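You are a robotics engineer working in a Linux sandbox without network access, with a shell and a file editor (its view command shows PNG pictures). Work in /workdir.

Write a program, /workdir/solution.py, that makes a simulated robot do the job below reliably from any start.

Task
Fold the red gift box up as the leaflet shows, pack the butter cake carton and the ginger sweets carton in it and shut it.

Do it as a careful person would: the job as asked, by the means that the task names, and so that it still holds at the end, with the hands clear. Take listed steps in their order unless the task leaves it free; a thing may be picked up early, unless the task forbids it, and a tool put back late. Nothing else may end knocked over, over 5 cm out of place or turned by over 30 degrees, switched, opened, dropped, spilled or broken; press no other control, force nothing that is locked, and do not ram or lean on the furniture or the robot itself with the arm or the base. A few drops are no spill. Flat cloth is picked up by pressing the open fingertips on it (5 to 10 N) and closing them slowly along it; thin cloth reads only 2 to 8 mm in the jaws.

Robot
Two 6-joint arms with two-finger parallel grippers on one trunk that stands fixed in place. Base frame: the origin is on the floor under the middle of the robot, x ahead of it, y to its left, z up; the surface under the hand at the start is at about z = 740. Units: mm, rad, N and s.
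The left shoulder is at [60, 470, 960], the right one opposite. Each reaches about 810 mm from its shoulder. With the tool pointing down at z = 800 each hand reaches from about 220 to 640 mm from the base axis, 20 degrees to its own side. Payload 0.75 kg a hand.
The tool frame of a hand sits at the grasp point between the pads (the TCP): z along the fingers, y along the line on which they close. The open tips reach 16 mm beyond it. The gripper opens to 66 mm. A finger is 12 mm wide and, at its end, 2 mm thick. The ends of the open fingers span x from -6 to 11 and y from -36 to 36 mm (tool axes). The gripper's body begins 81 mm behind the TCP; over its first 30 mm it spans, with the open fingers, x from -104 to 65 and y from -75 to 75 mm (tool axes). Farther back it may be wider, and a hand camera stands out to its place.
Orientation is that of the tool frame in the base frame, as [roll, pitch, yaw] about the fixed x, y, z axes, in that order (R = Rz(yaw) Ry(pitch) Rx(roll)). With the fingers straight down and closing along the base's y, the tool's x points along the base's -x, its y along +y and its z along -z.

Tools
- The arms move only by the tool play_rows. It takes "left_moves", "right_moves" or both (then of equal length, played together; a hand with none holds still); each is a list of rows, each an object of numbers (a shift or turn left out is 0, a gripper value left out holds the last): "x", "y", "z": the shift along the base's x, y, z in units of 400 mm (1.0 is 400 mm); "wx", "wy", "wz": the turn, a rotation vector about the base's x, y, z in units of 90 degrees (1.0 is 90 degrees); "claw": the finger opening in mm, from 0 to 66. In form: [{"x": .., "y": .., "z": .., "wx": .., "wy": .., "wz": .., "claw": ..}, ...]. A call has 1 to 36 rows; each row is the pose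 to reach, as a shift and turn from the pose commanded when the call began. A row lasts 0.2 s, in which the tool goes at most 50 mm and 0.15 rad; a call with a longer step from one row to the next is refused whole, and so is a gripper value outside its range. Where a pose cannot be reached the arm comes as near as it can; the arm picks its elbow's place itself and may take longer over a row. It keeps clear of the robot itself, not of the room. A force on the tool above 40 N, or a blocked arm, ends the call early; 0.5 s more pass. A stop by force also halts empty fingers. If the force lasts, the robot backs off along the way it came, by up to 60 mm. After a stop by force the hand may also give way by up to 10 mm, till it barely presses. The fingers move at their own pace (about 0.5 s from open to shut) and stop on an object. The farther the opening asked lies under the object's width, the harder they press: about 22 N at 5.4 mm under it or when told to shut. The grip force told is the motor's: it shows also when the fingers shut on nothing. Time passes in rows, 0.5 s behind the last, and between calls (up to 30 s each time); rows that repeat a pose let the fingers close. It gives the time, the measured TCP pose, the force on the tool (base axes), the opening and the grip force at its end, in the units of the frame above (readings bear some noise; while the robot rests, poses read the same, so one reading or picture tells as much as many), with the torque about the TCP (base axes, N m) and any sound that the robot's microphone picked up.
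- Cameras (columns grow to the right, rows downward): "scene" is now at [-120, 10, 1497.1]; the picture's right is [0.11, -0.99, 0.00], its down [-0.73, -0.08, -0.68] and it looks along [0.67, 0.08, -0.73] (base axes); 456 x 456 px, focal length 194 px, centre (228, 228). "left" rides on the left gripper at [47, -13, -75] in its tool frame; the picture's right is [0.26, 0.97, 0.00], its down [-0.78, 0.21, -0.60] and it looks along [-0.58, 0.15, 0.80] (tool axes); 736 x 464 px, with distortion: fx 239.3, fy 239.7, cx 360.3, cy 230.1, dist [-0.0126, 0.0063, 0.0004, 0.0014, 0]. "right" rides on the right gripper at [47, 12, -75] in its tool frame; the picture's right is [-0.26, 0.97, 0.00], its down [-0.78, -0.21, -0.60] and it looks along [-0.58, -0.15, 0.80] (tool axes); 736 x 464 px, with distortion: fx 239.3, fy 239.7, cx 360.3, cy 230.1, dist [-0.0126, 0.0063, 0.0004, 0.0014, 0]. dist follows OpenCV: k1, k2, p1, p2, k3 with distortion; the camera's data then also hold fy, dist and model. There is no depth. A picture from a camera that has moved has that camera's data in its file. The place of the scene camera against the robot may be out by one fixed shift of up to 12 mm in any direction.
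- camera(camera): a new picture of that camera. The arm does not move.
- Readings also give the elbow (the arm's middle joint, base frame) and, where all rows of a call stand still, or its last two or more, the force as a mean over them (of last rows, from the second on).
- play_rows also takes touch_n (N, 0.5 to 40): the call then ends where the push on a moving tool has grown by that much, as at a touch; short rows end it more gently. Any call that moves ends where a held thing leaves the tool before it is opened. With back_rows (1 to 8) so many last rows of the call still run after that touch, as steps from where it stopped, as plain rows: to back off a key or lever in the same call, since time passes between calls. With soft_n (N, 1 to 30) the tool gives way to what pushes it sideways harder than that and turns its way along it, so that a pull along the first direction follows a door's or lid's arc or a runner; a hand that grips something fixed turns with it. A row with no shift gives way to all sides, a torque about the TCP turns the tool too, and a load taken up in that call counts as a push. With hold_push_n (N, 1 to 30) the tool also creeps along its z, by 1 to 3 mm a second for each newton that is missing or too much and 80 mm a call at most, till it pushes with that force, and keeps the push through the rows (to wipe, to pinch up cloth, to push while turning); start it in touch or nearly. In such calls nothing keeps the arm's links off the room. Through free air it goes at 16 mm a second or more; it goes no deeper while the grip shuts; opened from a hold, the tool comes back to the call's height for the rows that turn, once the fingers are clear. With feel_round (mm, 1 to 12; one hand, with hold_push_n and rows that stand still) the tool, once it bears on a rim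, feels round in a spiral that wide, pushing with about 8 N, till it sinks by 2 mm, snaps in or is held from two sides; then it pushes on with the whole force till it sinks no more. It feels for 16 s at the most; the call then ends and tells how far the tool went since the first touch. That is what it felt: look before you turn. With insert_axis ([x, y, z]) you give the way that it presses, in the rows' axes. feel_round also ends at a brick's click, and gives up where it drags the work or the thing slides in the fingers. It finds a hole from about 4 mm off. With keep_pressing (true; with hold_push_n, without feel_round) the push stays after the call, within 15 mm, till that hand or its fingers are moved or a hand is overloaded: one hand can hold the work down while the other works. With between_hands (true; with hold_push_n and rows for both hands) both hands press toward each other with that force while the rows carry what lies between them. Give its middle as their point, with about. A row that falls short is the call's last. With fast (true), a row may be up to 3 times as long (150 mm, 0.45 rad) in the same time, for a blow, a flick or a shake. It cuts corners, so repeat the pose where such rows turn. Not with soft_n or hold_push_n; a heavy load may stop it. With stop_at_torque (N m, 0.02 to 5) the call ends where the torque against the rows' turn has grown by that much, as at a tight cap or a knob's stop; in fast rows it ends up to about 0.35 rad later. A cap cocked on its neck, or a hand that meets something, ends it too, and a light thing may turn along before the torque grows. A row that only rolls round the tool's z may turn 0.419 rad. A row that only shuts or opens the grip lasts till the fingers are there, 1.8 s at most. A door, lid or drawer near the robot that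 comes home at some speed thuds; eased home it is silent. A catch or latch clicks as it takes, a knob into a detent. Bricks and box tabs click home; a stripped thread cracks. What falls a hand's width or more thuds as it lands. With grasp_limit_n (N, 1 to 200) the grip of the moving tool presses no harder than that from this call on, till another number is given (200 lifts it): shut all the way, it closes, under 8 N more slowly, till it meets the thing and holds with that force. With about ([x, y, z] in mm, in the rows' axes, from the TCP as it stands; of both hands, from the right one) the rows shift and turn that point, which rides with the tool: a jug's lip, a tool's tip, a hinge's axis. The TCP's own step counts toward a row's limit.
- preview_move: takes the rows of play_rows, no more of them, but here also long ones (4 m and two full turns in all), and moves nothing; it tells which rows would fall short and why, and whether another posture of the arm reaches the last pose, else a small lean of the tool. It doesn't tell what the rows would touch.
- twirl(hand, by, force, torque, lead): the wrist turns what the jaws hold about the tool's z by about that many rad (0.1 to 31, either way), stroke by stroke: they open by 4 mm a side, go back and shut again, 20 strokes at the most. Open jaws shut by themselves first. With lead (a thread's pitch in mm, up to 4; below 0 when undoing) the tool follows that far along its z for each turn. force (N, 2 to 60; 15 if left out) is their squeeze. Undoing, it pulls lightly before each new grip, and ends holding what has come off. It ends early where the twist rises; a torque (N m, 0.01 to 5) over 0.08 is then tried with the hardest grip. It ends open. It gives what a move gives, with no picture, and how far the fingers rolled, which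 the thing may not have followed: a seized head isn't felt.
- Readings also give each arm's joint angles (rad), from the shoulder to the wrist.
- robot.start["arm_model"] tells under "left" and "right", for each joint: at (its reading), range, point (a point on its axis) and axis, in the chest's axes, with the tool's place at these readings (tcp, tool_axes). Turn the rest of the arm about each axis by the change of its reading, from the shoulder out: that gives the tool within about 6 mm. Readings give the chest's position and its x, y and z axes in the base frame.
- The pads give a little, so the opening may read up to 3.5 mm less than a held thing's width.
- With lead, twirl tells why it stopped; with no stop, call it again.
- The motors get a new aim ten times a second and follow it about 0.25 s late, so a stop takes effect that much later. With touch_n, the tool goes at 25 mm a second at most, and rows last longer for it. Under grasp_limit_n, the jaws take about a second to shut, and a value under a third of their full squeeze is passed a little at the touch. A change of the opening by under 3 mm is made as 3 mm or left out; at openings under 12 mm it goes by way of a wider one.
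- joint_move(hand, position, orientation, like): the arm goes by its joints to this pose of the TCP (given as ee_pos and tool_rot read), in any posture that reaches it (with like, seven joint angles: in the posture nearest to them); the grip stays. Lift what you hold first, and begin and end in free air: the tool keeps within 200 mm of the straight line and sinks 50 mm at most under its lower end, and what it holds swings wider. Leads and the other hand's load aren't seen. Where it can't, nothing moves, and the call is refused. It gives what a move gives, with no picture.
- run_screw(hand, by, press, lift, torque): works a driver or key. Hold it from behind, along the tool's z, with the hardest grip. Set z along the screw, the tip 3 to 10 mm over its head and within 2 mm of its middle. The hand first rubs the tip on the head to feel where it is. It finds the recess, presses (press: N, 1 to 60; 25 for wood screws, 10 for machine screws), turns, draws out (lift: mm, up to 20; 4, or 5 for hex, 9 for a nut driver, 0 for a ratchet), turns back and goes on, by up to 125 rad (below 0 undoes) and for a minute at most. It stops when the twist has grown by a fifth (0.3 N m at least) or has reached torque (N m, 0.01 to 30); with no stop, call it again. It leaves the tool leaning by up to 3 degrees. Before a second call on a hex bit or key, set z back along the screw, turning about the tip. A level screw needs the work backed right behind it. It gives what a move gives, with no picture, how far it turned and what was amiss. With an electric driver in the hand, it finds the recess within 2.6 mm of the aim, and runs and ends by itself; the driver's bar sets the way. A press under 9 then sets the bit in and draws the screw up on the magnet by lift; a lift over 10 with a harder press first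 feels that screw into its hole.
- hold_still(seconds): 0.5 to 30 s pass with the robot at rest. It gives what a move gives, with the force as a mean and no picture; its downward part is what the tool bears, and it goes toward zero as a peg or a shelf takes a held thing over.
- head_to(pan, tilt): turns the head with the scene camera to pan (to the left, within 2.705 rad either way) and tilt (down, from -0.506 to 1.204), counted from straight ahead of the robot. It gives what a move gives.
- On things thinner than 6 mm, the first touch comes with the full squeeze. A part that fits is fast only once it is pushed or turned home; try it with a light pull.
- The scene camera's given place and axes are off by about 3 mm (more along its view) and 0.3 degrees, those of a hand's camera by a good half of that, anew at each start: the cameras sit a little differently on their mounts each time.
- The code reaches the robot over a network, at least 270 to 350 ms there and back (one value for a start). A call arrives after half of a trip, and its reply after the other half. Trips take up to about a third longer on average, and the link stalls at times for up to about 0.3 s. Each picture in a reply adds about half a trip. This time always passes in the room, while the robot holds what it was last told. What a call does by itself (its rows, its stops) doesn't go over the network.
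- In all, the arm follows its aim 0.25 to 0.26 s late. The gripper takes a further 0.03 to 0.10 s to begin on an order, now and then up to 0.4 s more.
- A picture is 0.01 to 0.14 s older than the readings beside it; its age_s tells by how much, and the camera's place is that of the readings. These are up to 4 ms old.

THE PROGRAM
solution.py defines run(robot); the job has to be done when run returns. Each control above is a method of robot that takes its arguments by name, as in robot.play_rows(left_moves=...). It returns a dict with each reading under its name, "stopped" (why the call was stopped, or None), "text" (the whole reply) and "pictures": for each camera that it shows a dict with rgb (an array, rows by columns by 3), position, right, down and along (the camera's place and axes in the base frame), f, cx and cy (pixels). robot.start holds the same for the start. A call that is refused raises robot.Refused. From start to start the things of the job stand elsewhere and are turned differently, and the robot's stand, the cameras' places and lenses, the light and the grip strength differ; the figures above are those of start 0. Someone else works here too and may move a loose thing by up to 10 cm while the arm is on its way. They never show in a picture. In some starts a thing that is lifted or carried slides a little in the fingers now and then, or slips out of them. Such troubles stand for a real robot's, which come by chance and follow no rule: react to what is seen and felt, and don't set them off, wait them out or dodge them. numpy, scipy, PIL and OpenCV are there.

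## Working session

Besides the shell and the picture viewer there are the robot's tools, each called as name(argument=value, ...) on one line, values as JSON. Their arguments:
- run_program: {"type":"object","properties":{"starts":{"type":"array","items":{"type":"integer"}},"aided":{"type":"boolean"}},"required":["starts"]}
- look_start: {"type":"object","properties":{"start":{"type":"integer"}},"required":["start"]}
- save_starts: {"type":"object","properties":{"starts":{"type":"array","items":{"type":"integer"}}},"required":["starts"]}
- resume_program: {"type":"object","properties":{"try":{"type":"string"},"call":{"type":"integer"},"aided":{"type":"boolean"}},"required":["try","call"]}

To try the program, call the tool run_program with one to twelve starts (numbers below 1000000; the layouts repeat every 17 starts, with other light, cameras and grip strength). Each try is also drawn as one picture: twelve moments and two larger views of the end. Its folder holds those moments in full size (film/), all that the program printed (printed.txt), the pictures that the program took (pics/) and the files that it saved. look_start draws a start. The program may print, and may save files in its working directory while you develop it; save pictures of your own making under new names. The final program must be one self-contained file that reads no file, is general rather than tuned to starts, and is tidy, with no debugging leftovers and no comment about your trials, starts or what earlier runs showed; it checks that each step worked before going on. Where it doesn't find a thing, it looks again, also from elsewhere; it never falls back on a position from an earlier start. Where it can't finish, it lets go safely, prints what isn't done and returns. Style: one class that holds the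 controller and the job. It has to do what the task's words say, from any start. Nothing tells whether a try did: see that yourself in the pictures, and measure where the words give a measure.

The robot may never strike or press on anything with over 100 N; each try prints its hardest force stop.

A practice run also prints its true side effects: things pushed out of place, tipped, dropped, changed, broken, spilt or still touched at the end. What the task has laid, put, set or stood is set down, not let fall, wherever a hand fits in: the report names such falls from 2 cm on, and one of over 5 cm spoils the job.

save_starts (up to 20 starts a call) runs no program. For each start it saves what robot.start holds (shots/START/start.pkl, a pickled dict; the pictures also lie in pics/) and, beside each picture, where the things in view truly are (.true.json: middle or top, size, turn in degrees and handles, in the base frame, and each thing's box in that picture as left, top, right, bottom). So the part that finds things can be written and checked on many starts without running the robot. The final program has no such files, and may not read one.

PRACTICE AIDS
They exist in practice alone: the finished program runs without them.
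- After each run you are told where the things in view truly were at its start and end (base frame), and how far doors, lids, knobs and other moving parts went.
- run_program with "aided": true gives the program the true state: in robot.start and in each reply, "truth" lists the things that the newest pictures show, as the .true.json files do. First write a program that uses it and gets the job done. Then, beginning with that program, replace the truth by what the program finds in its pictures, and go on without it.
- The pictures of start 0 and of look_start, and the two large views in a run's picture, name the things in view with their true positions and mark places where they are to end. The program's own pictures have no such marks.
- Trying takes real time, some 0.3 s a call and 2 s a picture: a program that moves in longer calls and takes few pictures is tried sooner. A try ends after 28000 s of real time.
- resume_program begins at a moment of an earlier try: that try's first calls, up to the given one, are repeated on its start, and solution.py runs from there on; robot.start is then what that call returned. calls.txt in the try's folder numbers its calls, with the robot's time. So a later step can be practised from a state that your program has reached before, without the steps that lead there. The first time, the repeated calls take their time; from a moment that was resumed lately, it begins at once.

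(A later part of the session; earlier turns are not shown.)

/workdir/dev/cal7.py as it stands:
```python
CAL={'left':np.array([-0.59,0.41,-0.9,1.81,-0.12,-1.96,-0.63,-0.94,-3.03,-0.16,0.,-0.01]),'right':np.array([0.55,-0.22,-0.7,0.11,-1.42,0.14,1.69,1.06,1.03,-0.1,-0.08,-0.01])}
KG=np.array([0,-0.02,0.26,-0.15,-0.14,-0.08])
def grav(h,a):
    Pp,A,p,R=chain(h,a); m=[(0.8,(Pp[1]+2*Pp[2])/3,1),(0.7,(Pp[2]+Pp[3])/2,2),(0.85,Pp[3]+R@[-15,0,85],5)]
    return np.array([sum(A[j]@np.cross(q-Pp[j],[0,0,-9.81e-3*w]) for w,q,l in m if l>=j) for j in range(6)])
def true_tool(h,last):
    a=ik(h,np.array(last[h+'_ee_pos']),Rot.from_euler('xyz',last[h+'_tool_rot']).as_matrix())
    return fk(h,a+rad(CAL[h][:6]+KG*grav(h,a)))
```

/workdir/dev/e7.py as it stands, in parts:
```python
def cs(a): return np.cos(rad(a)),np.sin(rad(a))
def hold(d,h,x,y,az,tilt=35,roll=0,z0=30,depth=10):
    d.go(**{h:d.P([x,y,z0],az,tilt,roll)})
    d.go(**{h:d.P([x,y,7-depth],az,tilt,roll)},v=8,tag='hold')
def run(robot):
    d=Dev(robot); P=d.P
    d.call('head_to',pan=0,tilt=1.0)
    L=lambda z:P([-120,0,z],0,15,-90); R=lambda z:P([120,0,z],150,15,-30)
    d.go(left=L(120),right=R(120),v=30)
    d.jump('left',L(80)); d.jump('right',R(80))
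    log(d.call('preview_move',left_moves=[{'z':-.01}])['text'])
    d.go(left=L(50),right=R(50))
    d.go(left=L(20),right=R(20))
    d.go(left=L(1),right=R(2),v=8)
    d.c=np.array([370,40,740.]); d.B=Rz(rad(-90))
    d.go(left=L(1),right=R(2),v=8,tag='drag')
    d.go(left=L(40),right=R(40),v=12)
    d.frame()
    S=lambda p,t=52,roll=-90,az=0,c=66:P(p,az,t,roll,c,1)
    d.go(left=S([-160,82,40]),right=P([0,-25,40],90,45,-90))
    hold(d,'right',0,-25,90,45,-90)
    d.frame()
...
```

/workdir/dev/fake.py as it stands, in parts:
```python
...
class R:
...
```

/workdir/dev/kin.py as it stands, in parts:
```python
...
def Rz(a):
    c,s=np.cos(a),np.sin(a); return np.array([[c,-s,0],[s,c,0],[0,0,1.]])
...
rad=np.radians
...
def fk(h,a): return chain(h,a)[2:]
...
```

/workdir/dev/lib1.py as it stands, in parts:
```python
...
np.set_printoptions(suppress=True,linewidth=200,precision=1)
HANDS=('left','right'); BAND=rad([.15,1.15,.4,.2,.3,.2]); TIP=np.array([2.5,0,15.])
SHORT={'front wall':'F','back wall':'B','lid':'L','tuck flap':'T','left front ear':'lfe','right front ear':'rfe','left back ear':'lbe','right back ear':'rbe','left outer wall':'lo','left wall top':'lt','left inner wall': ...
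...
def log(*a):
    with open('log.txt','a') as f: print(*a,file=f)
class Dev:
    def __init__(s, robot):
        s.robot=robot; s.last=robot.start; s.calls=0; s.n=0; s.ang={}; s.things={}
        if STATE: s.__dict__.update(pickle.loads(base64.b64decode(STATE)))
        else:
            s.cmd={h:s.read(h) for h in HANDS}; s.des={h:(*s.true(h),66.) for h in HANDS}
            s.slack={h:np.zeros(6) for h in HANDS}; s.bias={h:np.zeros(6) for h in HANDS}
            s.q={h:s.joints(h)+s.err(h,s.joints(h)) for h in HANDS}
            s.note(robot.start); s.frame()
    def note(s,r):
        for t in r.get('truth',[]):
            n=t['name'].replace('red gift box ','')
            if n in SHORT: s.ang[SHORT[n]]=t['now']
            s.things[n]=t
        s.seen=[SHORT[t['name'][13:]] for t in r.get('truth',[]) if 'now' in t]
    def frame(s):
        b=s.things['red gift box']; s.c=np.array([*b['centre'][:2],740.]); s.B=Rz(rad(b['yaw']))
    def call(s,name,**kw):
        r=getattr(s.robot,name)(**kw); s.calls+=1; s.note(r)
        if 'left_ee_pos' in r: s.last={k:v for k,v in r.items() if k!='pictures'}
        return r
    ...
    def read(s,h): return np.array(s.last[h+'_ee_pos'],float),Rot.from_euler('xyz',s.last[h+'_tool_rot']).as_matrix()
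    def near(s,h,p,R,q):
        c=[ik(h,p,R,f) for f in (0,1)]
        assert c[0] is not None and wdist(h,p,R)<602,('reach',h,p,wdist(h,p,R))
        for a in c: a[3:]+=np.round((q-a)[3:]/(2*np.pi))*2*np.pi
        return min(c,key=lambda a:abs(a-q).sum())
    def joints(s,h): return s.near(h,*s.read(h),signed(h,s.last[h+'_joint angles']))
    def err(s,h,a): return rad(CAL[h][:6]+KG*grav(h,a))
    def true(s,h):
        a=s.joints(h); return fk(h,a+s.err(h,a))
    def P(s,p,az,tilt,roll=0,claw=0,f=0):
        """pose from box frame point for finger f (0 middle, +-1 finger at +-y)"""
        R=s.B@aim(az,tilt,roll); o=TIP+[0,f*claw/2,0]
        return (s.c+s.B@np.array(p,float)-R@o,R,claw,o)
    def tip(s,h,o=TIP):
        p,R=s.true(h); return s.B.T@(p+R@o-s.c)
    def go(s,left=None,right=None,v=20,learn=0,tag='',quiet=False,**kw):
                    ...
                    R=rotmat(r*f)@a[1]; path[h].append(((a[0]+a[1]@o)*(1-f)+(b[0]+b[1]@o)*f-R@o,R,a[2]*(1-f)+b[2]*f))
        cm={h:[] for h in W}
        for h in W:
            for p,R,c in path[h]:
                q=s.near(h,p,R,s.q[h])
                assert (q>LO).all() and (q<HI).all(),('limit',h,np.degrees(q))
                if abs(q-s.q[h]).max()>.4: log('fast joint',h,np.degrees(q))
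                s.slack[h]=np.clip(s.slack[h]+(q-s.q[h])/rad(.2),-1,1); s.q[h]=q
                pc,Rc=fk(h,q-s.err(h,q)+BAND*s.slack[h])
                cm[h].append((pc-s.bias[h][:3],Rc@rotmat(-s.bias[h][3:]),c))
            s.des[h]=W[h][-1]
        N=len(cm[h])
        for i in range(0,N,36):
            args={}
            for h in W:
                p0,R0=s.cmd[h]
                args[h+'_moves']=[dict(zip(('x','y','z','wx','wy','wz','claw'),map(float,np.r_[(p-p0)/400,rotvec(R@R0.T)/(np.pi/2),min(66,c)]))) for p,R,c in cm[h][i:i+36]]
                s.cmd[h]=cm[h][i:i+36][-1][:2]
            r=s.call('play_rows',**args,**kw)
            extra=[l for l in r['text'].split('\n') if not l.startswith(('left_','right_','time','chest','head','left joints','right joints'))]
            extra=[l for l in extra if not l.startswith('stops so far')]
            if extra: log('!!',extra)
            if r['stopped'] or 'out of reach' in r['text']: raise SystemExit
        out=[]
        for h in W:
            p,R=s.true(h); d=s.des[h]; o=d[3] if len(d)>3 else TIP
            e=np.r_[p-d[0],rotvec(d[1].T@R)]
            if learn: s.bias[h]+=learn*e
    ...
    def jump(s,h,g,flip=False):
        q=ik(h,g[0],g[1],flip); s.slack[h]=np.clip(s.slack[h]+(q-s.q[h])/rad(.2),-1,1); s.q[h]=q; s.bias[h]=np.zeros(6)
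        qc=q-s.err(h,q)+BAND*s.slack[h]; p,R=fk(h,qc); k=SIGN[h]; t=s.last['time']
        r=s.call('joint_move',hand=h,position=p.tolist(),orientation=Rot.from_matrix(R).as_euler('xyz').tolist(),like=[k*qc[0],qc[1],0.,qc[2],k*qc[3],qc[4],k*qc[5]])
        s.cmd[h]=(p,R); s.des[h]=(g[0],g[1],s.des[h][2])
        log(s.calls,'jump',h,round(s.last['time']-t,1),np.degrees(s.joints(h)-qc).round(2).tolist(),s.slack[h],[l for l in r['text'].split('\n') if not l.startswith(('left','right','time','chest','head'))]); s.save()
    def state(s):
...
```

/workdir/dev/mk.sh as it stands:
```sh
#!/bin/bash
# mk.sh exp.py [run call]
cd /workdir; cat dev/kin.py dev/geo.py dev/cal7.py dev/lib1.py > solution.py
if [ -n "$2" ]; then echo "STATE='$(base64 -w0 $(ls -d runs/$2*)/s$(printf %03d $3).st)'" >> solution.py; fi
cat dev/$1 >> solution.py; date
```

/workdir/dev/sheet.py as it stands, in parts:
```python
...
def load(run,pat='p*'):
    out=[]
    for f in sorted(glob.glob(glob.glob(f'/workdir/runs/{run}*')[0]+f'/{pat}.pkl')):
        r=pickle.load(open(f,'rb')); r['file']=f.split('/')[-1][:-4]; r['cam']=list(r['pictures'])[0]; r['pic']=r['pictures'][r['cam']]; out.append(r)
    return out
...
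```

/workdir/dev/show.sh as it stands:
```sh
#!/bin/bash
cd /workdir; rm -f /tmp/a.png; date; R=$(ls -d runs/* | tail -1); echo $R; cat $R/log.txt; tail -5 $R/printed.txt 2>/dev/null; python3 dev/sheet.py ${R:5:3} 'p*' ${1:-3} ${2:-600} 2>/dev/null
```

```bash
cd /workdir && cat > dev/e8.py <<'E'
def run(robot):
    global BAND
    BAND=BAND*0
    d=Dev(robot); P=d.P; c,B=d.c,d.B
    d.c=np.array([370,0,740.]); d.B=Rz(rad(-90)); D=[]
    d.go(left=P([-170,0,200],0,15,-90),right=P([170,0,200],180,15,90),v=30)
    d.jump('left',P([-170,0,150],0,15,-90)); d.jump('right',P([170,0,150],180,15,90))
    rng=np.random.default_rng(1); g=np.array([-170,0,150,0,15,-90.])
    for i in range(36):
        t=rng.uniform([-260,-70,50,-25,0,-130],[-130,70,160,5,55,-50])
        g=t if i%3==0 else g+(t-g)*(.25 if i%3==1 else .08)
        d.go(left=P(g[:3],*g[3:]),right=P(g[:3]*[-1,1,1],180-g[3],g[4],-g[5]),v=(25,10,5)[i%3],quiet=True)
        D.append({h:(d.near(h,*d.cmd[h],d.q[h]),d.joints(h),d.slack[h].copy(),d.last[h+'_contact_force'],d.last[h+'_torque']) for h in HANDS})
    pickle.dump(D,open('lag.dat','wb'))
    d.c,d.B=c,B
    d.go(left=P([-120,0,60],0,15,-90)); d.go(left=P([-120,0,15],0,15,-90))
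    for kw in (dict(left_moves=[{}]*10,hold_push_n=6,keep_pressing=True),dict(right_moves=[{}]*10),dict(left_moves=[{'x':-.005*i} for i in range(1,11)],hold_push_n=6),dict(left_moves=[{'z':.02*i} for i in range(1,5)])):
        t=d.last['time']; r=d.call('play_rows',**kw); log(r['time']-t,d.tip('left'),r['left_contact_force'],[l for l in r['text'].split('\n') if not l.startswith(('left_','right_','time','chest','head'))],[k for k in r if not k.startswith(('left_','right_'))])
E
dev/mk.sh e8.py && python3 dev/fake.py 2>&1 | tail -3
```

```text
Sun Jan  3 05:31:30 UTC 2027
    p=p0+400*np.array([r['x'],r['y'],r['z']]);Rr=S.rotmat(np.pi/2*np.array([r['wx'],r['wy'],r['wz']]))@R0
                       ~^^^^^
KeyError: 'x'
```

run_program(starts=[7,13,4], aided=true)

```text
start 7: the program ran to its end; ended at 79 s after 45 calls; force stops 0; side effects: none; picture: runs/012_start7/film.png
truly, at the start (base frame, mm): red gift box middle [339.0, 1.0, 741.0], turned -92.0 degrees; butter cake carton middle [371.0, 411.0, 750.0], turned -48.0 degrees; red gift box inside top [343.0, 1.0, 743.0], turned -92.0 degrees; ginger sweets carton middle [403.0, -257.0, 749.0], turned -180.0 degrees; red gift box right outer wall middle [334.0, -124.0, 741.0], turned to -0.0 degrees (shut 90.0, open 0.0); red gift box right wall top middle [333.0, -158.0, 741.0], turned to 0.0 degrees (shut 90.0, open 0.0); red gift box right back ear middle [421.0, -117.0, 741.0], turned to 0.0 degrees (shut 90.0, open 0.0); red gift box right front ear middle [248.0, -110.0, 741.0], turned to -0.0 degrees (shut 90.0, open 0.0); red gift box right inner wall middle [331.0, -193.0, 741.0], turned to 0.0 degrees (shut 90.0, open 0.0); red gift box back wall middle [427.0, -2.0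, 741.0], turned to -0.0 degrees (shut 90.0, open 0.0); red gift box front wall middle [251.0, 5.0, 741.0], turned to 0.0 degrees (shut 90.0, open 0.0); red gift box left outer wall middle [344.0, 126.0, 741.0], turned to -0.0 degrees (shut 90.0, open 0.0); red gift box left wall top middle [345.0, 161.0, 741.0], turned to 0.0 degrees (shut 90.0, open 0.0); red gift box left inner wall middle [346.0, 195.0, 741.0], turned to 0.0 degrees (shut 90.0, open 0.0); red gift box left front ear middle [257.0, 120.0, 741.0], turned to -0.0 degrees (shut 90.0, open 0.0); red gift box right lid wing middle [510.0, -111.0, 741.0], turned to 0.0 degrees (shut 90.0, open 0.0)
truly, at the end (base frame, mm): red gift box middle [325.0, -1.0, 742.0], turned -91.0 degrees; butter cake carton middle [371.0, 411.0, 750.0], turned -48.0 degrees; red gift box inside top [329.0, -1.0, 743.0], turned -91.0 degrees; ginger sweets carton middle [403.0, -257.0, 749.0], turned -180.0 degrees; red gift box left outer wall middle [327.0, 124.0, 742.0], turned to -0.0 degrees (shut 90.0, open 0.0); red gift box left wall top middle [327.0, 159.0, 742.0], turned to 0.1 degrees (shut 90.0, open 0.0); red gift box left inner wall middle [328.0, 193.0, 742.0], turned to -0.0 degrees (shut 90.0, open 0.0); red gift box left front ear middle [240.0, 115.0, 742.0], turned to 0.0 degrees (shut 90.0, open 0.0); red gift box left back ear middle [413.0, 113.0, 742.0], turned to 0.0 degrees (shut 90.0, open 0.0); red gift box right inner wall middle [323.0, -195.0, 742.0], turned to 0.0 degrees (shut 90.0, open 0.0); red gift box right wall top middle [323.0, -161.0, 742.0], turned to 0.0 degrees (shut 90.0, open 0.0); red gift box front wall middle [238.0, 0.0, 742.0], turned to 0.0 degrees (shut 90.0, open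 0.0); red gift box right outer wall middle [324.0, -126.0, 742.0], turned to 0.0 degrees (shut 90.0, open 0.0); red gift box back wall middle [414.0, -2.0, 742.0], turned to -0.0 degrees (shut 90.0, open 0.0); red gift box right back ear middle [411.0, -117.0, 742.0], turned to 0.0 degrees (shut 90.0, open 0.0); red gift box left lid wing middle [501.0, 102.0, 742.0], turned to 0.0 degrees (shut 90.0, open 0.0)
truly, parts that move: red gift box right outer wall turns from 90 (shut) to 0 (open) degrees: -0 at the start, -0 to -0 on the way, 0 at the end; red gift box right wall top turns from 90 (shut) to 0 (open) degrees: 0 at the start, 0 to 0 on the way, 0 at the end; red gift box right back ear turns from 90 (shut) to 0 (open) degrees: 0 at the start, 0 to 0 on the way, 0 at the end; red gift box right front ear turns from 90 (shut) to 0 (open) degrees: -0 at the start, -0 to -0 on the way, -0 at the end; red gift box right inner wall turns from 90 (shut) to 0 (open) degrees: 0 at the start, 0 to 0 on the way, 0 at the end; red gift box back wall turns from 90 (shut) to 0 (open) degrees: -0 at the start, -0 to -0 on the way, -0 at the end; red gift box front wall turns from 90 (shut) to 0 (open) degrees: 0 at the start, 0 to 0 on the way, 0 at the end; red gift box left outer wall turns from 90 (shut) to 0 (open) degrees: -0 at the start, -0 to -0 on the way, -0 at the end

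start 13: the program ran to its end; ended at 84 s after 45 calls; force stops 0; side effects: none; picture: runs/012_start13/film.png
truly, at the start (base frame, mm): red gift box middle [343.0, -113.0, 741.0], turned -90.0 degrees; butter cake carton middle [332.0, 299.0, 750.0], turned 35.0 degrees; red gift box inside top [347.0, -113.0, 743.0], turned -90.0 degrees; ginger sweets carton middle [343.0, -403.0, 749.0], turned 156.0 degrees; red gift box left front ear middle [255.0, 1.0, 741.0], turned to -0.0 degrees (shut 90.0, open 0.0); red gift box left wall top middle [342.0, 47.0, 741.0], turned to 0.0 degrees (shut 90.0, open 0.0); red gift box left inner wall middle [342.0, 81.0, 741.0], turned to 0.0 degrees (shut 90.0, open 0.0); red gift box left outer wall middle [342.0, 12.0, 741.0], turned to -0.0 degrees (shut 90.0, open 0.0); red gift box right inner wall middle [344.0, -307.0, 741.0], turned to 0.0 degrees (shut 90.0, open 0.0); red gift box right wall top middle [344.0, -273.0, 741.0], turned to 0.0 degrees (shut 90.0, open 0.0); red gift box right back ear middle [430.0, -228.0, 741.0], turned to 0.0 degrees (shut 90.0, open 0.0); red gift box right outer wall middle [343.0, -238.0, 741.0], turned to -0.0 degrees (shut 90.0, open 0.0); red gift box left back ear middle [429.0, 2.0, 741.0], turned to 0.0 degrees (shut 90.0, open 0.0); red gift box front wall middle [255.0, -114.0, 741.0], turned to 0.0 degrees (shut 90.0, open 0.0); red gift box right lid wing middle [518.0, -218.0, 741.0], turned to 0.0 degrees (shut 90.0, open 0.0); red gift box right front ear middle [257.0, -229.0, 741.0], turned to -0.0 degrees (shut 90.0, open 0.0)
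truly, at the end (base frame, mm): red gift box middle [331.0, -117.0, 742.0], turned -88.0 degrees; butter cake carton middle [332.0, 299.0, 750.0], turned 35.0 degrees; red gift box inside top [335.0, -117.0, 743.0], turned -88.0 degrees; ginger sweets carton middle [343.0, -403.0, 749.0], turned 156.0 degrees; red gift box left outer wall middle [326.0, 8.0, 742.0], turned to -0.0 degrees (shut 90.0, open 0.0); red gift box left wall top middle [325.0, 43.0, 742.0], turned to 0.1 degrees (shut 90.0, open 0.0); red gift box left inner wall middle [323.0, 77.0, 742.0], turned to -0.0 degrees (shut 90.0, open 0.0); red gift box left back ear middle [413.0, 1.0, 742.0], turned to 0.0 degrees (shut 90.0, open 0.0); red gift box left front ear middle [240.0, -5.0, 742.0], turned to 0.0 degrees (shut 90.0, open 0.0); red gift box right outer wall middle [336.0, -242.0, 742.0], turned to 0.0 degrees (shut 90.0, open 0.0); red gift box right wall top middle [337.0, -277.0, 742.0], turned to -0.0 degrees (shut 90.0, open 0.0); red gift box right back ear middle [422.0, -229.0, 742.0], turned to 0.0 degrees (shut 90.0, open 0.0); red gift box right inner wall middle [338.0, -311.0, 742.0], turned to -0.0 degrees (shut 90.0, open 0.0); red gift box right front ear middle [249.0, -235.0, 742.0], turned to 0.0 degrees (shut 90.0, open 0.0); red gift box back wall middle [419.0, -114.0, 742.0], turned to -0.0 degrees (shut 90.0, open 0.0); red gift box front wall middle [243.0, -120.0, 742.0], turned to 0.0 degrees (shut 90.0, open 0.0)
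truly, parts that move: red gift box left front ear turns from 90 (shut) to 0 (open) degrees: -0 at the start, -0 to -0 on the way, 0 at the end; red gift box left wall top turns from 90 (shut) to 0 (open) degrees: 0 at the start, 0 to 0.1 on the way, 0.1 at the end; red gift box left inner wall turns from 90 (shut) to 0 (open) degrees: 0 at the start, 0 to 0 on the way, -0 at the end; red gift box left outer wall turns from 90 (shut) to 0 (open) degrees: -0 at the start, -0 to -0 on the way, -0 at the end; red gift box right inner wall turns from 90 (shut) to 0 (open) degrees: 0 at the start, 0 to 0 on the way, -0 at the end; red gift box right wall top turns from 90 (shut) to 0 (open) degrees: 0 at the start, 0 to 0 on the way, -0 at the end; red gift box right back ear turns from 90 (shut) to 0 (open) degrees: 0 at the start, 0 to 0 on the way, 0 at the end; red gift box right outer wall turns from 90 (shut) to 0 (open) degrees: -0 at the start, -0 to -0 on the way, 0 at the end

start 4: the program ran to its end; ended at 80 s after 45 calls; force stops 0; side effects: none; picture: runs/012_start4/film.png
truly, at the start (base frame, mm): red gift box middle [332.0, -28.0, 741.0], turned -121.0 degrees; butter cake carton middle [431.0, 266.0, 750.0], turned -5.0 degrees; red gift box inside top [335.0, -30.0, 743.0], turned -121.0 degrees; ginger sweets carton middle [438.0, -301.0, 749.0], turned -106.0 degrees; red gift box left front ear middle [316.0, 115.0, 741.0], turned to -0.0 degrees (shut 90.0, open 0.0); red gift box left outer wall middle [396.0, 79.0, 741.0], turned to -0.0 degrees (shut 90.0, open 0.0); red gift box left wall top middle [414.0, 109.0, 741.0], turned to 0.0 degrees (shut 90.0, open 0.0); red gift box left inner wall middle [432.0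, 138.0, 741.0], turned to 0.0 degrees (shut 90.0, open 0.0); red gift box right back ear middle [347.0, -172.0, 741.0], turned to 0.0 degrees (shut 90.0, open 0.0); red gift box right lid wing middle [427.0, -209.0, 741.0], turned to 0.0 degrees (shut 90.0, open 0.0); red gift box front wall middle [256.0, 17.0, 741.0], turned to 0.0 degrees (shut 90.0, open 0.0); red gift box left back ear middle [465.0, 25.0, 741.0], turned to 0.0 degrees (shut 90.0, open 0.0); red gift box right wall top middle [249.0, -165.0, 741.0], turned to 0.0 degrees (shut 90.0, open 0.0); red gift box right outer wall middle [267.0, -136.0, 741.0], turned to -0.0 degrees (shut 90.0, open 0.0); red gift box right inner wall middle [232.0, -195.0, 741.0], turned to 0.0 degrees (shut 90.0, open 0.0); red gift box back wall middle [407.0, -74.0, 741.0], turned to -0.0 degrees (shut 90.0, open 0.0)
truly, at the end (base frame, mm): red gift box middle [314.0, -30.0, 742.0], turned -119.0 degrees; butter cake carton middle [431.0, 266.0, 750.0], turned -5.0 degrees; red gift box inside top [318.0, -32.0, 743.0], turned -119.0 degrees; ginger sweets carton middle [438.0, -301.0, 749.0], turned -106.0 degrees; red gift box left outer wall middle [375.0, 80.0, 742.0], turned to -0.0 degrees (shut 90.0, open 0.0); red gift box left wall top middle [392.0, 110.0, 742.0], turned to 0.1 degrees (shut 90.0, open 0.0); red gift box left inner wall middle [408.0, 140.0, 742.0], turned to -0.0 degrees (shut 90.0, open 0.0); red gift box left front ear middle [294.0, 113.0, 742.0], turned to 0.0 degrees (shut 90.0, open 0.0); red gift box left back ear middle [446.0, 29.0, 742.0], turned to 0.0 degrees (shut 90.0, open 0.0); red gift box right back ear middle [334.0, -172.0, 742.0], turned to 0.0 degrees (shut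 90.0, open 0.0); red gift box right lid wing middle [416.0, -207.0, 742.0], turned to 0.0 degrees (shut 90.0, open 0.0); red gift box front wall middle [237.0, 13.0, 742.0], turned to 0.0 degrees (shut 90.0, open 0.0); red gift box back wall middle [391.0, -73.0, 742.0], turned to -0.0 degrees (shut 90.0, open 0.0); red gift box right wall top middle [237.0, -170.0, 742.0], turned to 0.0 degrees (shut 90.0, open 0.0); red gift box right inner wall middle [220.0, -200.0, 742.0], turned to 0.0 degrees (shut 90.0, open 0.0); red gift box right outer wall middle [253.0, -139.0, 742.0], turned to 0.0 degrees (shut 90.0, open 0.0)
truly, parts that move: red gift box left front ear turns from 90 (shut) to 0 (open) degrees: -0 at the start, -0 to -0 on the way, 0 at the end; red gift box left outer wall turns from 90 (shut) to 0 (open) degrees: -0 at the start, -0 to -0 on the way, -0 at the end; red gift box left wall top turns from 90 (shut) to 0 (open) degrees: 0 at the start, 0 to 0.1 on the way, 0.1 at the end; red gift box left inner wall turns from 90 (shut) to 0 (open) degrees: 0 at the start, 0 to 0 on the way, -0 at the end; red gift box right back ear turns from 90 (shut) to 0 (open) degrees: 0 at the start, 0 to 0 on the way, 0 at the end; red gift box right lid wing turns from 90 (shut) to 0 (open) degrees: 0 at the start, 0 to 0 on the way, 0 at the end; red gift box front wall turns from 90 (shut) to 0 (open) degrees: 0 at the start, 0 to 0 on the way, 0 at the end; red gift box left back ear turns from 90 (shut) to 0 (open) degrees: 0 at the start, 0 to 0 on the way, 0 at the end
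```

```bash
cd /workdir; cat runs/01[2-4]*/log.txt | cut -c1-420; cat > dev/lag.py <<'E'
import sys,glob,pickle; sys.path.insert(0,'dev')
from kin import *
exec(open('dev/cal7.py').read())
np.set_printoptions(suppress=True,linewidth=200,precision=2)
for f in sorted(glob.glob('runs/*/lag.dat')):
  D=pickle.load(open(f,'rb'))
  for h in('left','right'):
    E=np.degrees([d[h][1]-d[h][0] for d in D]); Q=np.degrees([d[h][1] for d in D]); G=np.array([grav(h,d[h][1]) for d in D]); S=np.array([d[h][2] for d in D]); mv=abs(np.diff(Q,axis=0,prepend=0))>.3
    o=[]
    for j in range(6):
        m=mv[:,j]&(abs(S[:,j])>.99); A=np.c_[-S[m,j],np.ones(m.sum()),G[m,j]-G[:,j].mean()]; c=np.linalg.solve(A.T@A+np.eye(3)*.01,A.T@E[m,j]); o.append('%.2f %5.2f %5.2f (%.2f)'%(*c,np.std(E[m,j]-A@c)))
    print(f[5:16],h[0],' | '.join(o))
print(G.mean(0),G.std(0))
E
python3 dev/lag.py
```

```text
1  L [-170.7   -1.4  195.2] e [-0.7 -1.4 -4.8] F [ 8 10  1] R [171.4   1.4 207.9] e [1.4 1.4 7.9] F [-2  1  6] | [113 -27   1] -90 t0 
2 jump left 1.2 [0.2, 0.09, -0.25, 0.24, 0.44, -0.14] [ 1.  1.  1. -1. -1.  1.] []
3 jump right 1.3 [0.08, 0.12, -0.27, 0.08, 0.44, -0.24] [ 1.  1.  1.  1. -1. -1.] []
40  L [-125.5   -1.4   54.9] e [-5.5 -1.4 -5.1] F [-13  -9   1] | [0 0 1] -90 t0 
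41  L [-121.6   -0.    14.5] e [-1.6 -0.  -0.5] F [3 3 3] | [0 0 1] -90 t0 
2.9000000000000057 [-119.    -0.9   -1.5] [-7.6, 14.1, 11.6] ["left joints allow a turn about the tool's z of: [3.84, -2.269]"] ['stopped', 'text', 'time', "left joints allow a turn about the tool's z of", 'chest position', 'chest axes', 'head pan, tilt', 'truth', 'pictures']
2.8999999999999915 [-119.    -0.9   -1.5] [-8.8, 12.8, 10.3] ["right joints allow a turn about the tool's z of: [3.665, -2.443]"] ['stopped', 'text', 'time', "right joints allow a turn about the tool's z of", 'chest position', 'chest axes', 'head pan, tilt', 'truth', 'pictures']
2.799999999999997 [-115.7   -6.4   -1.5] [12.8, -7.3, 10.0] ["left joints allow a turn about the tool's z of: [3.84, -2.269]"] ['stopped', 'text', 'time', "left joints allow a turn about the tool's z of", 'chest position', 'chest axes', 'head pan, tilt', 'truth', 'pictures']
1.7000000000000028 [-122.7  -22.6    1.9] [8.1, -10.7, -7.6] ["left joints allow a turn about the tool's z of: [3.84, -2.094]"] ['stopped', 'text', 'time', "left joints allow a turn about the tool's z of", 'chest position', 'chest axes', 'head pan, tilt', 'truth', 'pictures']
1  L [-169.7    0.4  192. ] e [ 0.3  0.4 -8. ] F [7 9 0] R [171.    0.5 208.5] e [1.  0.5 8.5] F [-1  0  5] | [ 28 -38   1] -121 t0 
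2 jump left 1.2 [0.05, 0.02, 0.05, 0.11, 0.11, 0.2] [ 1.  1.  1. -1. -1.  1.] []
3 jump right 1.2 [-0.06, 0.15, -0.32, -0.25, 0.58, 0.1] [-1.  1.  1.  1. -1. -1.] []
40  L [-122.    -4.9   54.2] e [-2.  -4.9 -5.8] F [ -3 -13   1] | [0 0 1] -121 t0 
41  L [-121.5   -2.2   13.2] e [-1.5 -2.2 -1.8] F [0 3 3] | [0 0 1] -121 t0 
2.8000000000000114 [-119.2   -1.9    4.8] [-1.9, 5.3, 9.7] ["left joints allow a turn about the tool's z of: [2.967, -2.967]"] ['stopped', 'text', 'time', "left joints allow a turn about the tool's z of", 'chest position', 'chest axes', 'head pan, tilt', 'truth', 'pictures']
2.799999999999997 [-119.2   -1.9    4.8] [-2.1, 4.3, 11.5] ["right joints allow a turn about the tool's z of: [3.665, -2.443]"] ['stopped', 'text', 'time', "right joints allow a turn about the tool's z of", 'chest position', 'chest axes', 'head pan, tilt', 'truth', 'pictures']
2.799999999999997 [-113.9  -10.1    4.9] [14.2, -7.6, 9.7] ["left joints allow a turn about the tool's z of: [2.967, -2.967]"] ['stopped', 'text', 'time', "left joints allow a turn about the tool's z of", 'chest position', 'chest axes', 'head pan, tilt', 'truth', 'pictures']
1.5999999999999943 [-109.2  -25.4   11.6] [10.0, -8.4, -6.9] ["left joints allow a turn about the tool's z of: [2.967, -2.967]"] ['stopped', 'text', 'time', "left joints allow a turn about the tool's z of", 'chest position', 'chest axes', 'head pan, tilt', 'truth', 'pictures']
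1  L [-170.3   -0.8  193.5] e [-0.3 -0.8 -6.5] F [ 7 10  0] R [168.7  -1.3 194.5] e [-1.3 -1.3 -5.5] F [-10  11   0] | [ -1 -31   1] -92 t0 
2 jump left 1.1 [0.0, 0.01, -0.1, 0.38, 0.25, -0.38] [ 1.  1.  1. -1. -1.  1.] []
3 jump right 1.2 [0.07, -0.01, -0.02, -0.03, 0.15, -0.03] [-1.  1.  1.  1. -1. -1.] []
40  L [-124.5   -3.3   55.2] e [-4.5 -3.3 -4.8] F [-6 -9  2] | [0 0 1] -92 t0 
41  L [-120.5   -0.9   13.5] e [-0.5 -0.9 -1.5] F [2 2 4] | [0 0 1] -92 t0 
2.799999999999997 [-120.4   -1.6    4.1] [-4.3, 6.5, 11.5] ["left joints allow a turn about the tool's z of: [3.491, -2.618]"] ['stopped', 'text', 'time', "left joints allow a turn about the tool's z of", 'chest position', 'chest axes', 'head pan, tilt', 'truth', 'pictures']
2.799999999999997 [-120.4   -1.6    4.1] [-4.2, 4.8, 10.3] ["right joints allow a turn about the tool's z of: [3.665, -2.443]"] ['stopped', 'text', 'time', "right joints allow a turn about the tool's z of", 'chest position', 'chest axes', 'head pan, tilt', 'truth', 'pictures']
2.799999999999997 [-116.3   -9.3    4.4] [11.4, -4.0, 10.3] ["left joints allow a turn about the tool's z of: [3.491, -2.618]"] ['stopped', 'text', 'time', "left joints allow a turn about the tool's z of", 'chest position', 'chest axes', 'head pan, tilt', 'truth', 'pictures']
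1.6000000000000085 [-121.4  -23.8   15.9] [6.9, -6.4, -7.3] ["left joints allow a turn about the tool's z of: [3.491, -2.443]"] ['stopped', 'text', 'time', "left joints allow a turn about the tool's z of", 'chest position', 'chest axes', 'head pan, tilt', 'truth', 'pictures']
012_start13 l 0.26  0.02  0.00 (0.11) | 0.91  1.12 -0.06 (0.26) | 0.42  0.28  0.27 (0.18) | 0.29  0.16  0.43 (0.19) | 0.17  0.02  0.35 (0.17) | 0.23 -0.07 -0.23 (0.24)
012_start13 r 0.20  0.02  0.00 (0.12) | 1.07  1.21 -0.00 (0.34) | 0.50  0.28  0.04 (0.15) | 0.14 -0.16  0.71 (0.18) | 0.18 -0.05  0.40 (0.17) | 0.24  0.07  0.47 (0.25)
012_start4/ l 0.20  0.02  0.00 (0.11) | 0.96  1.11  0.01 (0.28) | 0.47  0.40  0.35 (0.21) | 0.21  0.01  0.08 (0.22) | 0.21 -0.03  0.38 (0.21) | 0.28  0.09 -0.08 (0.25)
012_start4/ r 0.13 -0.00  0.00 (0.14) | 0.94  1.12 -0.05 (0.26) | 0.49  0.34  0.37 (0.17) | 0.19 -0.04  0.46 (0.21) | 0.24 -0.05  0.28 (0.18) | 0.20 -0.08  0.23 (0.21)
012_start7/ l 0.14 -0.01  0.00 (0.08) | 0.96  1.20  0.04 (0.30) | 0.48  0.29  0.17 (0.13) | 0.26  0.06  0.39 (0.18) | 0.26 -0.07  0.37 (0.19) | 0.27 -0.01  0.64 (0.26)
012_start7/ r 0.24 -0.01  0.00 (0.06) | 0.95  1.16  0.05 (0.27) | 0.55  0.29  0.03 (0.13) | 0.22 -0.07  0.53 (0.20) | 0.31 -0.02  0.47 (0.17) | 0.22 -0.03 -0.14 (0.17)
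[ 0.    5.95  2.75 -0.21 -0.01  0.05] [0.   0.76 0.19 0.11 0.13 0.02]
```

```bash
cd /workdir && cat > /tmp/l2.py <<'E'
import sys,glob,pickle; sys.path.insert(0,'dev')
from kin import *
exec(open('dev/cal7.py').read())
np.set_printoptions(suppress=True,linewidth=200,precision=2)
A=[]
for f in sorted(glob.glob('runs/*/lag.dat')):
  D=pickle.load(open(f,'rb'))
  for h in('left','right'):
    E=np.degrees([d[h][1]-d[h][0] for d in D]); Q=np.degrees([d[h][1] for d in D]);QC=np.degrees([d[h][0] for d in D]); G=np.array([grav(h,d[h][1]) for d in D]); S=np.array([d[h][2] for d in D])
    E=E-[0,1.15,.31,0,-.04,0]-(G-[0,0,2.75,0,0,0])*[0,0,.2,.43,.38,.2]
    for i in range(1,len(D)): A.append((i%3,E[i],S[i],Q[i]-Q[i-1],QC[i]-QC[i-1]))
for j in range(6):
    o=[]
    for k in range(3):
        v=np.array([-a[1][j]*a[2][j] for a in A if a[0]==k and abs(a[2][j])>.99 and a[3][j]*a[2][j]>.1])
        o.append('n%d %.2f+-%.2f'%(len(v),v.mean(),v.std()))
    v=np.array([-a[1][j]*a[2][j] for a in A if abs(a[3][j])<.03]); print(j,o,'stuck max',np.sort(v)[-4:])
v=np.array([(abs(a[3][1]),-a[1][1]*a[2][1],a[2][1]) for a in A if a[0]>0 and a[3][1]*a[2][1]>.05]); v=v[v[:,0].argsort()]; print(v.T)
E
python3 /tmp/l2.py
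```

```text
0 ['n55 0.21+-0.13', 'n66 0.19+-0.11', 'n48 0.19+-0.11'] stuck max [0.14 0.18 0.21 0.28]
1 ['n54 0.96+-0.23', 'n49 1.06+-0.16', 'n26 1.04+-0.13'] stuck max [0.44 0.47 0.58 1.38]
2 ['n64 0.49+-0.18', 'n60 0.49+-0.18', 'n43 0.45+-0.15'] stuck max [0.53 0.62 0.81 0.83]
3 ['n60 0.24+-0.23', 'n65 0.20+-0.18', 'n66 0.21+-0.21'] stuck max [0.05]
4 ['n54 0.25+-0.20', 'n60 0.21+-0.18', 'n61 0.24+-0.19'] stuck max [0.14 0.35 0.39 0.53]
5 ['n64 0.24+-0.25', 'n72 0.26+-0.23', 'n65 0.23+-0.26'] stuck max [0.12]
[[ 0.05  0.05  0.05  0.06  0.07  0.07  0.09  0.09  0.1   0.1   0.11  0.12  0.13  0.15  0.16  0.17  0.17  0.19  0.2   0.24  0.25  0.29  0.3   0.3   0.3   0.31  0.35  0.36  0.36  0.37  0.38  0.39
   0.4   0.41  0.43  0.45  0.45  0.48  0.48  0.49  0.54  0.6   0.69  0.7   0.7   0.7   0.73  0.73  0.73  0.74  0.77  0.79  0.79  0.98  1.07  1.08  1.08  1.36  1.37  1.39  1.4   1.41  1.44  1.54
   1.68  1.75  1.99  2.1   2.1   2.11  2.16  2.22  2.28  2.3   2.48  2.52  2.58  2.75  2.88  3.07  3.15  3.17  3.25  3.36]
 [ 0.91  1.27  1.04  0.44  1.48  1.21  0.32  0.51  1.23  1.28  1.26  0.46  1.21  0.88  1.07  1.13  1.42  0.91  1.    0.89  1.2   1.03  0.98  0.96  1.1   0.95  1.28  0.91  1.11  1.03  1.01  1.13
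   1.32  1.17  1.1   1.17  0.93  0.93  1.07  0.8   1.33  1.16  0.98  0.85  1.13  1.04  1.05  1.09  1.33  0.85  1.07  1.03  0.91  0.9   1.09  1.14  1.06  1.2   1.08  0.91  0.91  0.91  0.98  0.94
   0.99  0.89  1.21  0.95  1.18  1.26  1.17  1.05  1.15  1.01  0.93  1.06  1.03  0.94  1.3   1.27  1.    1.19  1.18  0.95]
 [ 1.   -1.   -1.   -1.   -1.   -1.   -1.   -1.   -1.   -1.   -1.    1.   -1.    1.   -1.    1.   -1.    1.    1.    1.   -1.   -1.   -1.   -1.   -1.    1.   -1.    1.   -1.   -1.   -1.   -1.
   1.   -1.    1.   -1.    1.   -1.   -1.   -1.   -1.    1.   -1.    1.   -1.   -1.    1.   -1.   -1.   -1.    1.   -1.    1.   -1.    1.   -1.   -1.    1.    1.   -1.   -1.   -1.    1.    1.
   1.    1.    1.    1.    1.    1.    1.    1.    1.    1.    1.    1.    1.    1.   -1.   -1.   -1.   -1.   -1.   -1.  ]]
```

```bash
cd /workdir && python3 - <<'E'
s=open('dev/lib1.py').read()
s=s.replace("BAND=rad([.15,1.15,.4,.2,.3,.2])","BAND=rad([.19,1.04,.48,.22,.22,.24])")
s=s.replace("pc,Rc=fk(h,q-s.err(h,q)+BAND*s.slack[h])","pc,Rc=fk(h,s.order(h,q))").replace("qc=q-s.err(h,q)+BAND*s.slack[h];","qc=s.order(h,q);")
s=s.replace("    def true(s,h):","""    def order(s,h,q): return q-s.err(h,q)+BAND*s.slack[h]-rad([0,1.15,-.24,0,-.04,0]+grav(h,q)*[0,0,.2,.43,.38,.2])
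    def true(s,h):""")
s=s.replace("""            s.note(robot.start); s.frame()
""","""            s.note(robot.start); s.frame()
            for h in HANDS: s.jump(h,s.des[h])
""")
s=s.replace("log(s.calls,'jump',h,","0 and log(s.calls,'jump',h,")
s=s.replace("'left joints','right joints'))]","'left joints','right joints'))]")
open('dev/lib1.py','w').write(s)
s=open('dev/e7.py').read()
a=s.index("    d.go(left=L(120)"); b=s.index("    d.go(left=L(1)")
s=s[:a]+"    d.go(left=[L(80),L(15)],right=[R(80),R(15)],v=30)\n"+s[b:]
s=s.replace('L(1)','L(0)').replace('R(2)','R(0)').replace('depth=10','depth=9')
open('dev/e7.py','w').write(s)
E
dev/mk.sh e7.py && python3 dev/fake.py
```

```text
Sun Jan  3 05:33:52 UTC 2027
ok
```

run_program(starts=[7], aided=true)

```text
start 7: the program ran to its end; ended at 61 s after 34 calls; force stops 0; side effects: none; picture: runs/013_start7/film.png
truly, at the start (base frame, mm): red gift box middle [339.0, 1.0, 741.0], turned -92.0 degrees; butter cake carton middle [371.0, 411.0, 750.0], turned -48.0 degrees; red gift box inside top [343.0, 1.0, 743.0], turned -92.0 degrees; ginger sweets carton middle [403.0, -257.0, 749.0], turned -180.0 degrees; red gift box right outer wall middle [334.0, -124.0, 741.0], turned to -0.0 degrees (shut 90.0, open 0.0); red gift box right wall top middle [333.0, -158.0, 741.0], turned to 0.0 degrees (shut 90.0, open 0.0); red gift box right back ear middle [421.0, -117.0, 741.0], turned to 0.0 degrees (shut 90.0, open 0.0); red gift box right front ear middle [248.0, -110.0, 741.0], turned to -0.0 degrees (shut 90.0, open 0.0); red gift box right inner wall middle [331.0, -193.0, 741.0], turned to 0.0 degrees (shut 90.0, open 0.0); red gift box back wall middle [427.0, -2.0, 741.0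], turned to -0.0 degrees (shut 90.0, open 0.0); red gift box front wall middle [251.0, 5.0, 741.0], turned to 0.0 degrees (shut 90.0, open 0.0); red gift box left outer wall middle [344.0, 126.0, 741.0], turned to -0.0 degrees (shut 90.0, open 0.0); red gift box left wall top middle [345.0, 161.0, 741.0], turned to 0.0 degrees (shut 90.0, open 0.0); red gift box left inner wall middle [346.0, 195.0, 741.0], turned to 0.0 degrees (shut 90.0, open 0.0); red gift box left front ear middle [257.0, 120.0, 741.0], turned to -0.0 degrees (shut 90.0, open 0.0); red gift box right lid wing middle [510.0, -111.0, 741.0], turned to 0.0 degrees (shut 90.0, open 0.0)
truly, at the end (base frame, mm): red gift box middle [369.0, 22.0, 742.0], turned -104.0 degrees; butter cake carton middle [371.0, 411.0, 750.0], turned -48.0 degrees; red gift box inside top [373.0, 21.0, 743.0], turned -104.0 degrees; ginger sweets carton middle [403.0, -257.0, 749.0], turned -180.0 degrees; red gift box left inner wall middle [416.0, 211.0, 742.0], turned to -0.0 degrees (shut 90.0, open 0.0); red gift box left wall top middle [408.0, 177.0, 742.0], turned to 0.1 degrees (shut 90.0, open 0.0); red gift box right inner wall middle [322.0, -166.0, 742.0], turned to -0.0 degrees (shut 90.0, open 0.0); red gift box right wall top middle [330.0, -133.0, 742.0], turned to 0.2 degrees (shut 90.0, open 0.0); red gift box left outer wall middle [399.0, 144.0, 742.0], turned to 0.0 degrees (shut 90.0, open 0.0); red gift box right outer wall middle [339.0, -99.0, 742.0], turned to 0.0 degrees (shut 90.0, open 0.0); red gift box right front ear middle [257.0, -68.0, 742.0], turned to 0.0 degrees (shut 90.0, open 0.0); red gift box left back ear middle [481.0, 113.0, 742.0], turned to 0.2 degrees (shut 90.0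, open 0.0); red gift box left front ear middle [313.0, 155.0, 742.0], turned to 0.0 degrees (shut 90.0, open 0.0); red gift box right back ear middle [425.0, -110.0, 742.0], turned to 0.1 degrees (shut 90.0, open 0.0); red gift box left lid wing middle [564.0, 82.0, 742.0], turned to 0.0 degrees (shut 90.0, open 0.0); red gift box front wall middle [284.0, 44.0, 742.0], turned to 0.0 degrees (shut 90.0, open 0.0)
truly, parts that move: red gift box right outer wall turns from 90 (shut) to 0 (open) degrees: -0 at the start, -0 to -0 on the way, 0 at the end; red gift box right wall top turns from 90 (shut) to 0 (open) degrees: 0 at the start, 0 to 0.2 on the way, 0.2 at the end; red gift box right back ear turns from 90 (shut) to 0 (open) degrees: 0 at the start, 0 to 0.1 on the way, 0.1 at the end; red gift box right front ear turns from 90 (shut) to 0 (open) degrees: -0 at the start, -0 to -0 on the way, 0 at the end; red gift box right inner wall turns from 90 (shut) to 0 (open) degrees: 0 at the start, 0 to 0 on the way, -0 at the end; red gift box back wall turns from 90 (shut) to 0 (open) degrees: -0 at the start, -0 to -0 on the way, -0 at the end; red gift box front wall turns from 90 (shut) to 0 (open) degrees: 0 at the start, 0 to 0 on the way, 0 at the end; red gift box left outer wall turns from 90 (shut) to 0 (open) degrees: -0 at the start, -0 to -0 on the way, 0 at the end
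```

```bash
cd /workdir && dev/show.sh 3 520
```

```text
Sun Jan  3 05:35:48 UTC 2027
runs/013_start7
4  L [-121.6    0.9   14.8] e [-1.6  0.9 -0.2] F [2 2 4] R [121.1   0.4  15.6] e [1.1 0.4 0.6] F [-4  1  4] | [0 0 1] -92 t0 
5  L [-121.6    0.8    3.9] e [-1.6  0.8  3.9] F [-4 -3 14] R [120.3   1.3   8. ] e [0.3 1.3 8. ] F [ 8 -6 24] | [-1  0  1] -92 t0 
6 drag L [-117.6    1.     4.3] e [2.4 1.  4.3] F [ 6  3 -3] R [117.2   2.    8. ] e [-2.8  2.   8. ] F [ 12 -11  14] | [2 0 2] -91 t0 
7  L [-123.5   -1.4   37. ] e [-3.5 -1.4 -3. ] F [-2  0 -7] R [120.2  -0.   36.7] e [ 0.2 -0.  -3.3] F [ 2 -2 -7] | [2 0 2] -91 t0 
8  L [-160.5   81.9   39.9] e [-0.5 -0.1 -0.1] F [ -2 -10   4] R [  1.  -25.9  37.5] e [ 1.  -0.9 -2.5] F [16 -3  5] | [0 0 2] -91 t0 
9  R [  0.3 -25.7  27.9] e [ 0.3 -0.7 -2.1] F [15 -4  6] | [0 0 2] -91 t0 
10 hold R [ -3.4 -23.7   6. ] e [-3.4  1.3  8. ] F [15 -4 12] | [-3  2  1] -91 t0 
12  L [-148.8   81.2    8.9] e [ 1.2 -0.8 -1.1] F [-3 -9  5] | [0 0 1] -91 t0 
14  L [-149.    81.6    1.6] e [ 1.  -0.4  2.6] F [ -5 -13  10] | [0 0 1] -91 t0 
15 push L [-138.7   85.2    1.9] e [-3.7  3.2  1.9] F [-7 -9  8] | [2 0 2] -92 t0 
16 lift L [-120.5   81.    36.1] e [-1.6 -1.  -2.6] F [-2 -2 -7] | [2 0 1] -92 t0 
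17 off L [-157.1   82.    42.6] e [-2.1 -0.  -2.4] F [ 5 10 -7] | [2 0 1] -92 t0 
18  L [-150.7   82.3    2.6] e [-0.7  0.3  0.6] F [-3 -9  6] | [2 0 1] -92 t0 
19 under L [-106.2  102.6    1.9] e [-6.2  4.6 -0.1] F [-8 -8  6] | [18 -2  1] -103 t0 
21 30 L [-89.2  95.9  18.7] e [-1.2 -0.1 -3.3] F [ 4 10 -8] | [19 -3  1] -104 t0 
22 60 L [-76.1  80.   36.3] e [-1.1 -0.4 -2.7] F [ 4 10 -8] | [19 -3  1] -104 t0 
23 90 L [-71.1  57.6  45.5] e [-1.1 -0.9 -0.5] F [ 4  8 -8] | [19 -3  1] -104 t0 
24 125 L [-70.9  32.   39.2] e [-0.9 -0.7  0.1] F [  3   8 -10] | [19 -3  1] -104 t0 
26 holder off R [189.3 -59.9  60.2] e [-0.7  0.1  0.2] F [-9  3 -6] | [19 -3  2] -104 t0 
27 150 L [-71.4  19.2  26.5] e [-1.4  0.2  1. ] F [ 2  5 -3] | [19 -3  2] -104 t0 
29 170 L [-70.9  13.3  12.2] e [-0.9  0.3  1. ] F [-5 -6  6] | [19 -3  2] -104 t0 
32 back L [-71.9  81.6  39.3] e [-1.9  1.1  0.3] F [-3 -8  5] | [19 -3  2] -104 t0 
33 out L [-161.1   79.3   38.4] e [-1.1 -1.2 -0.7] F [  3   8 -10] | [19 -3  2] -104 t0 
```

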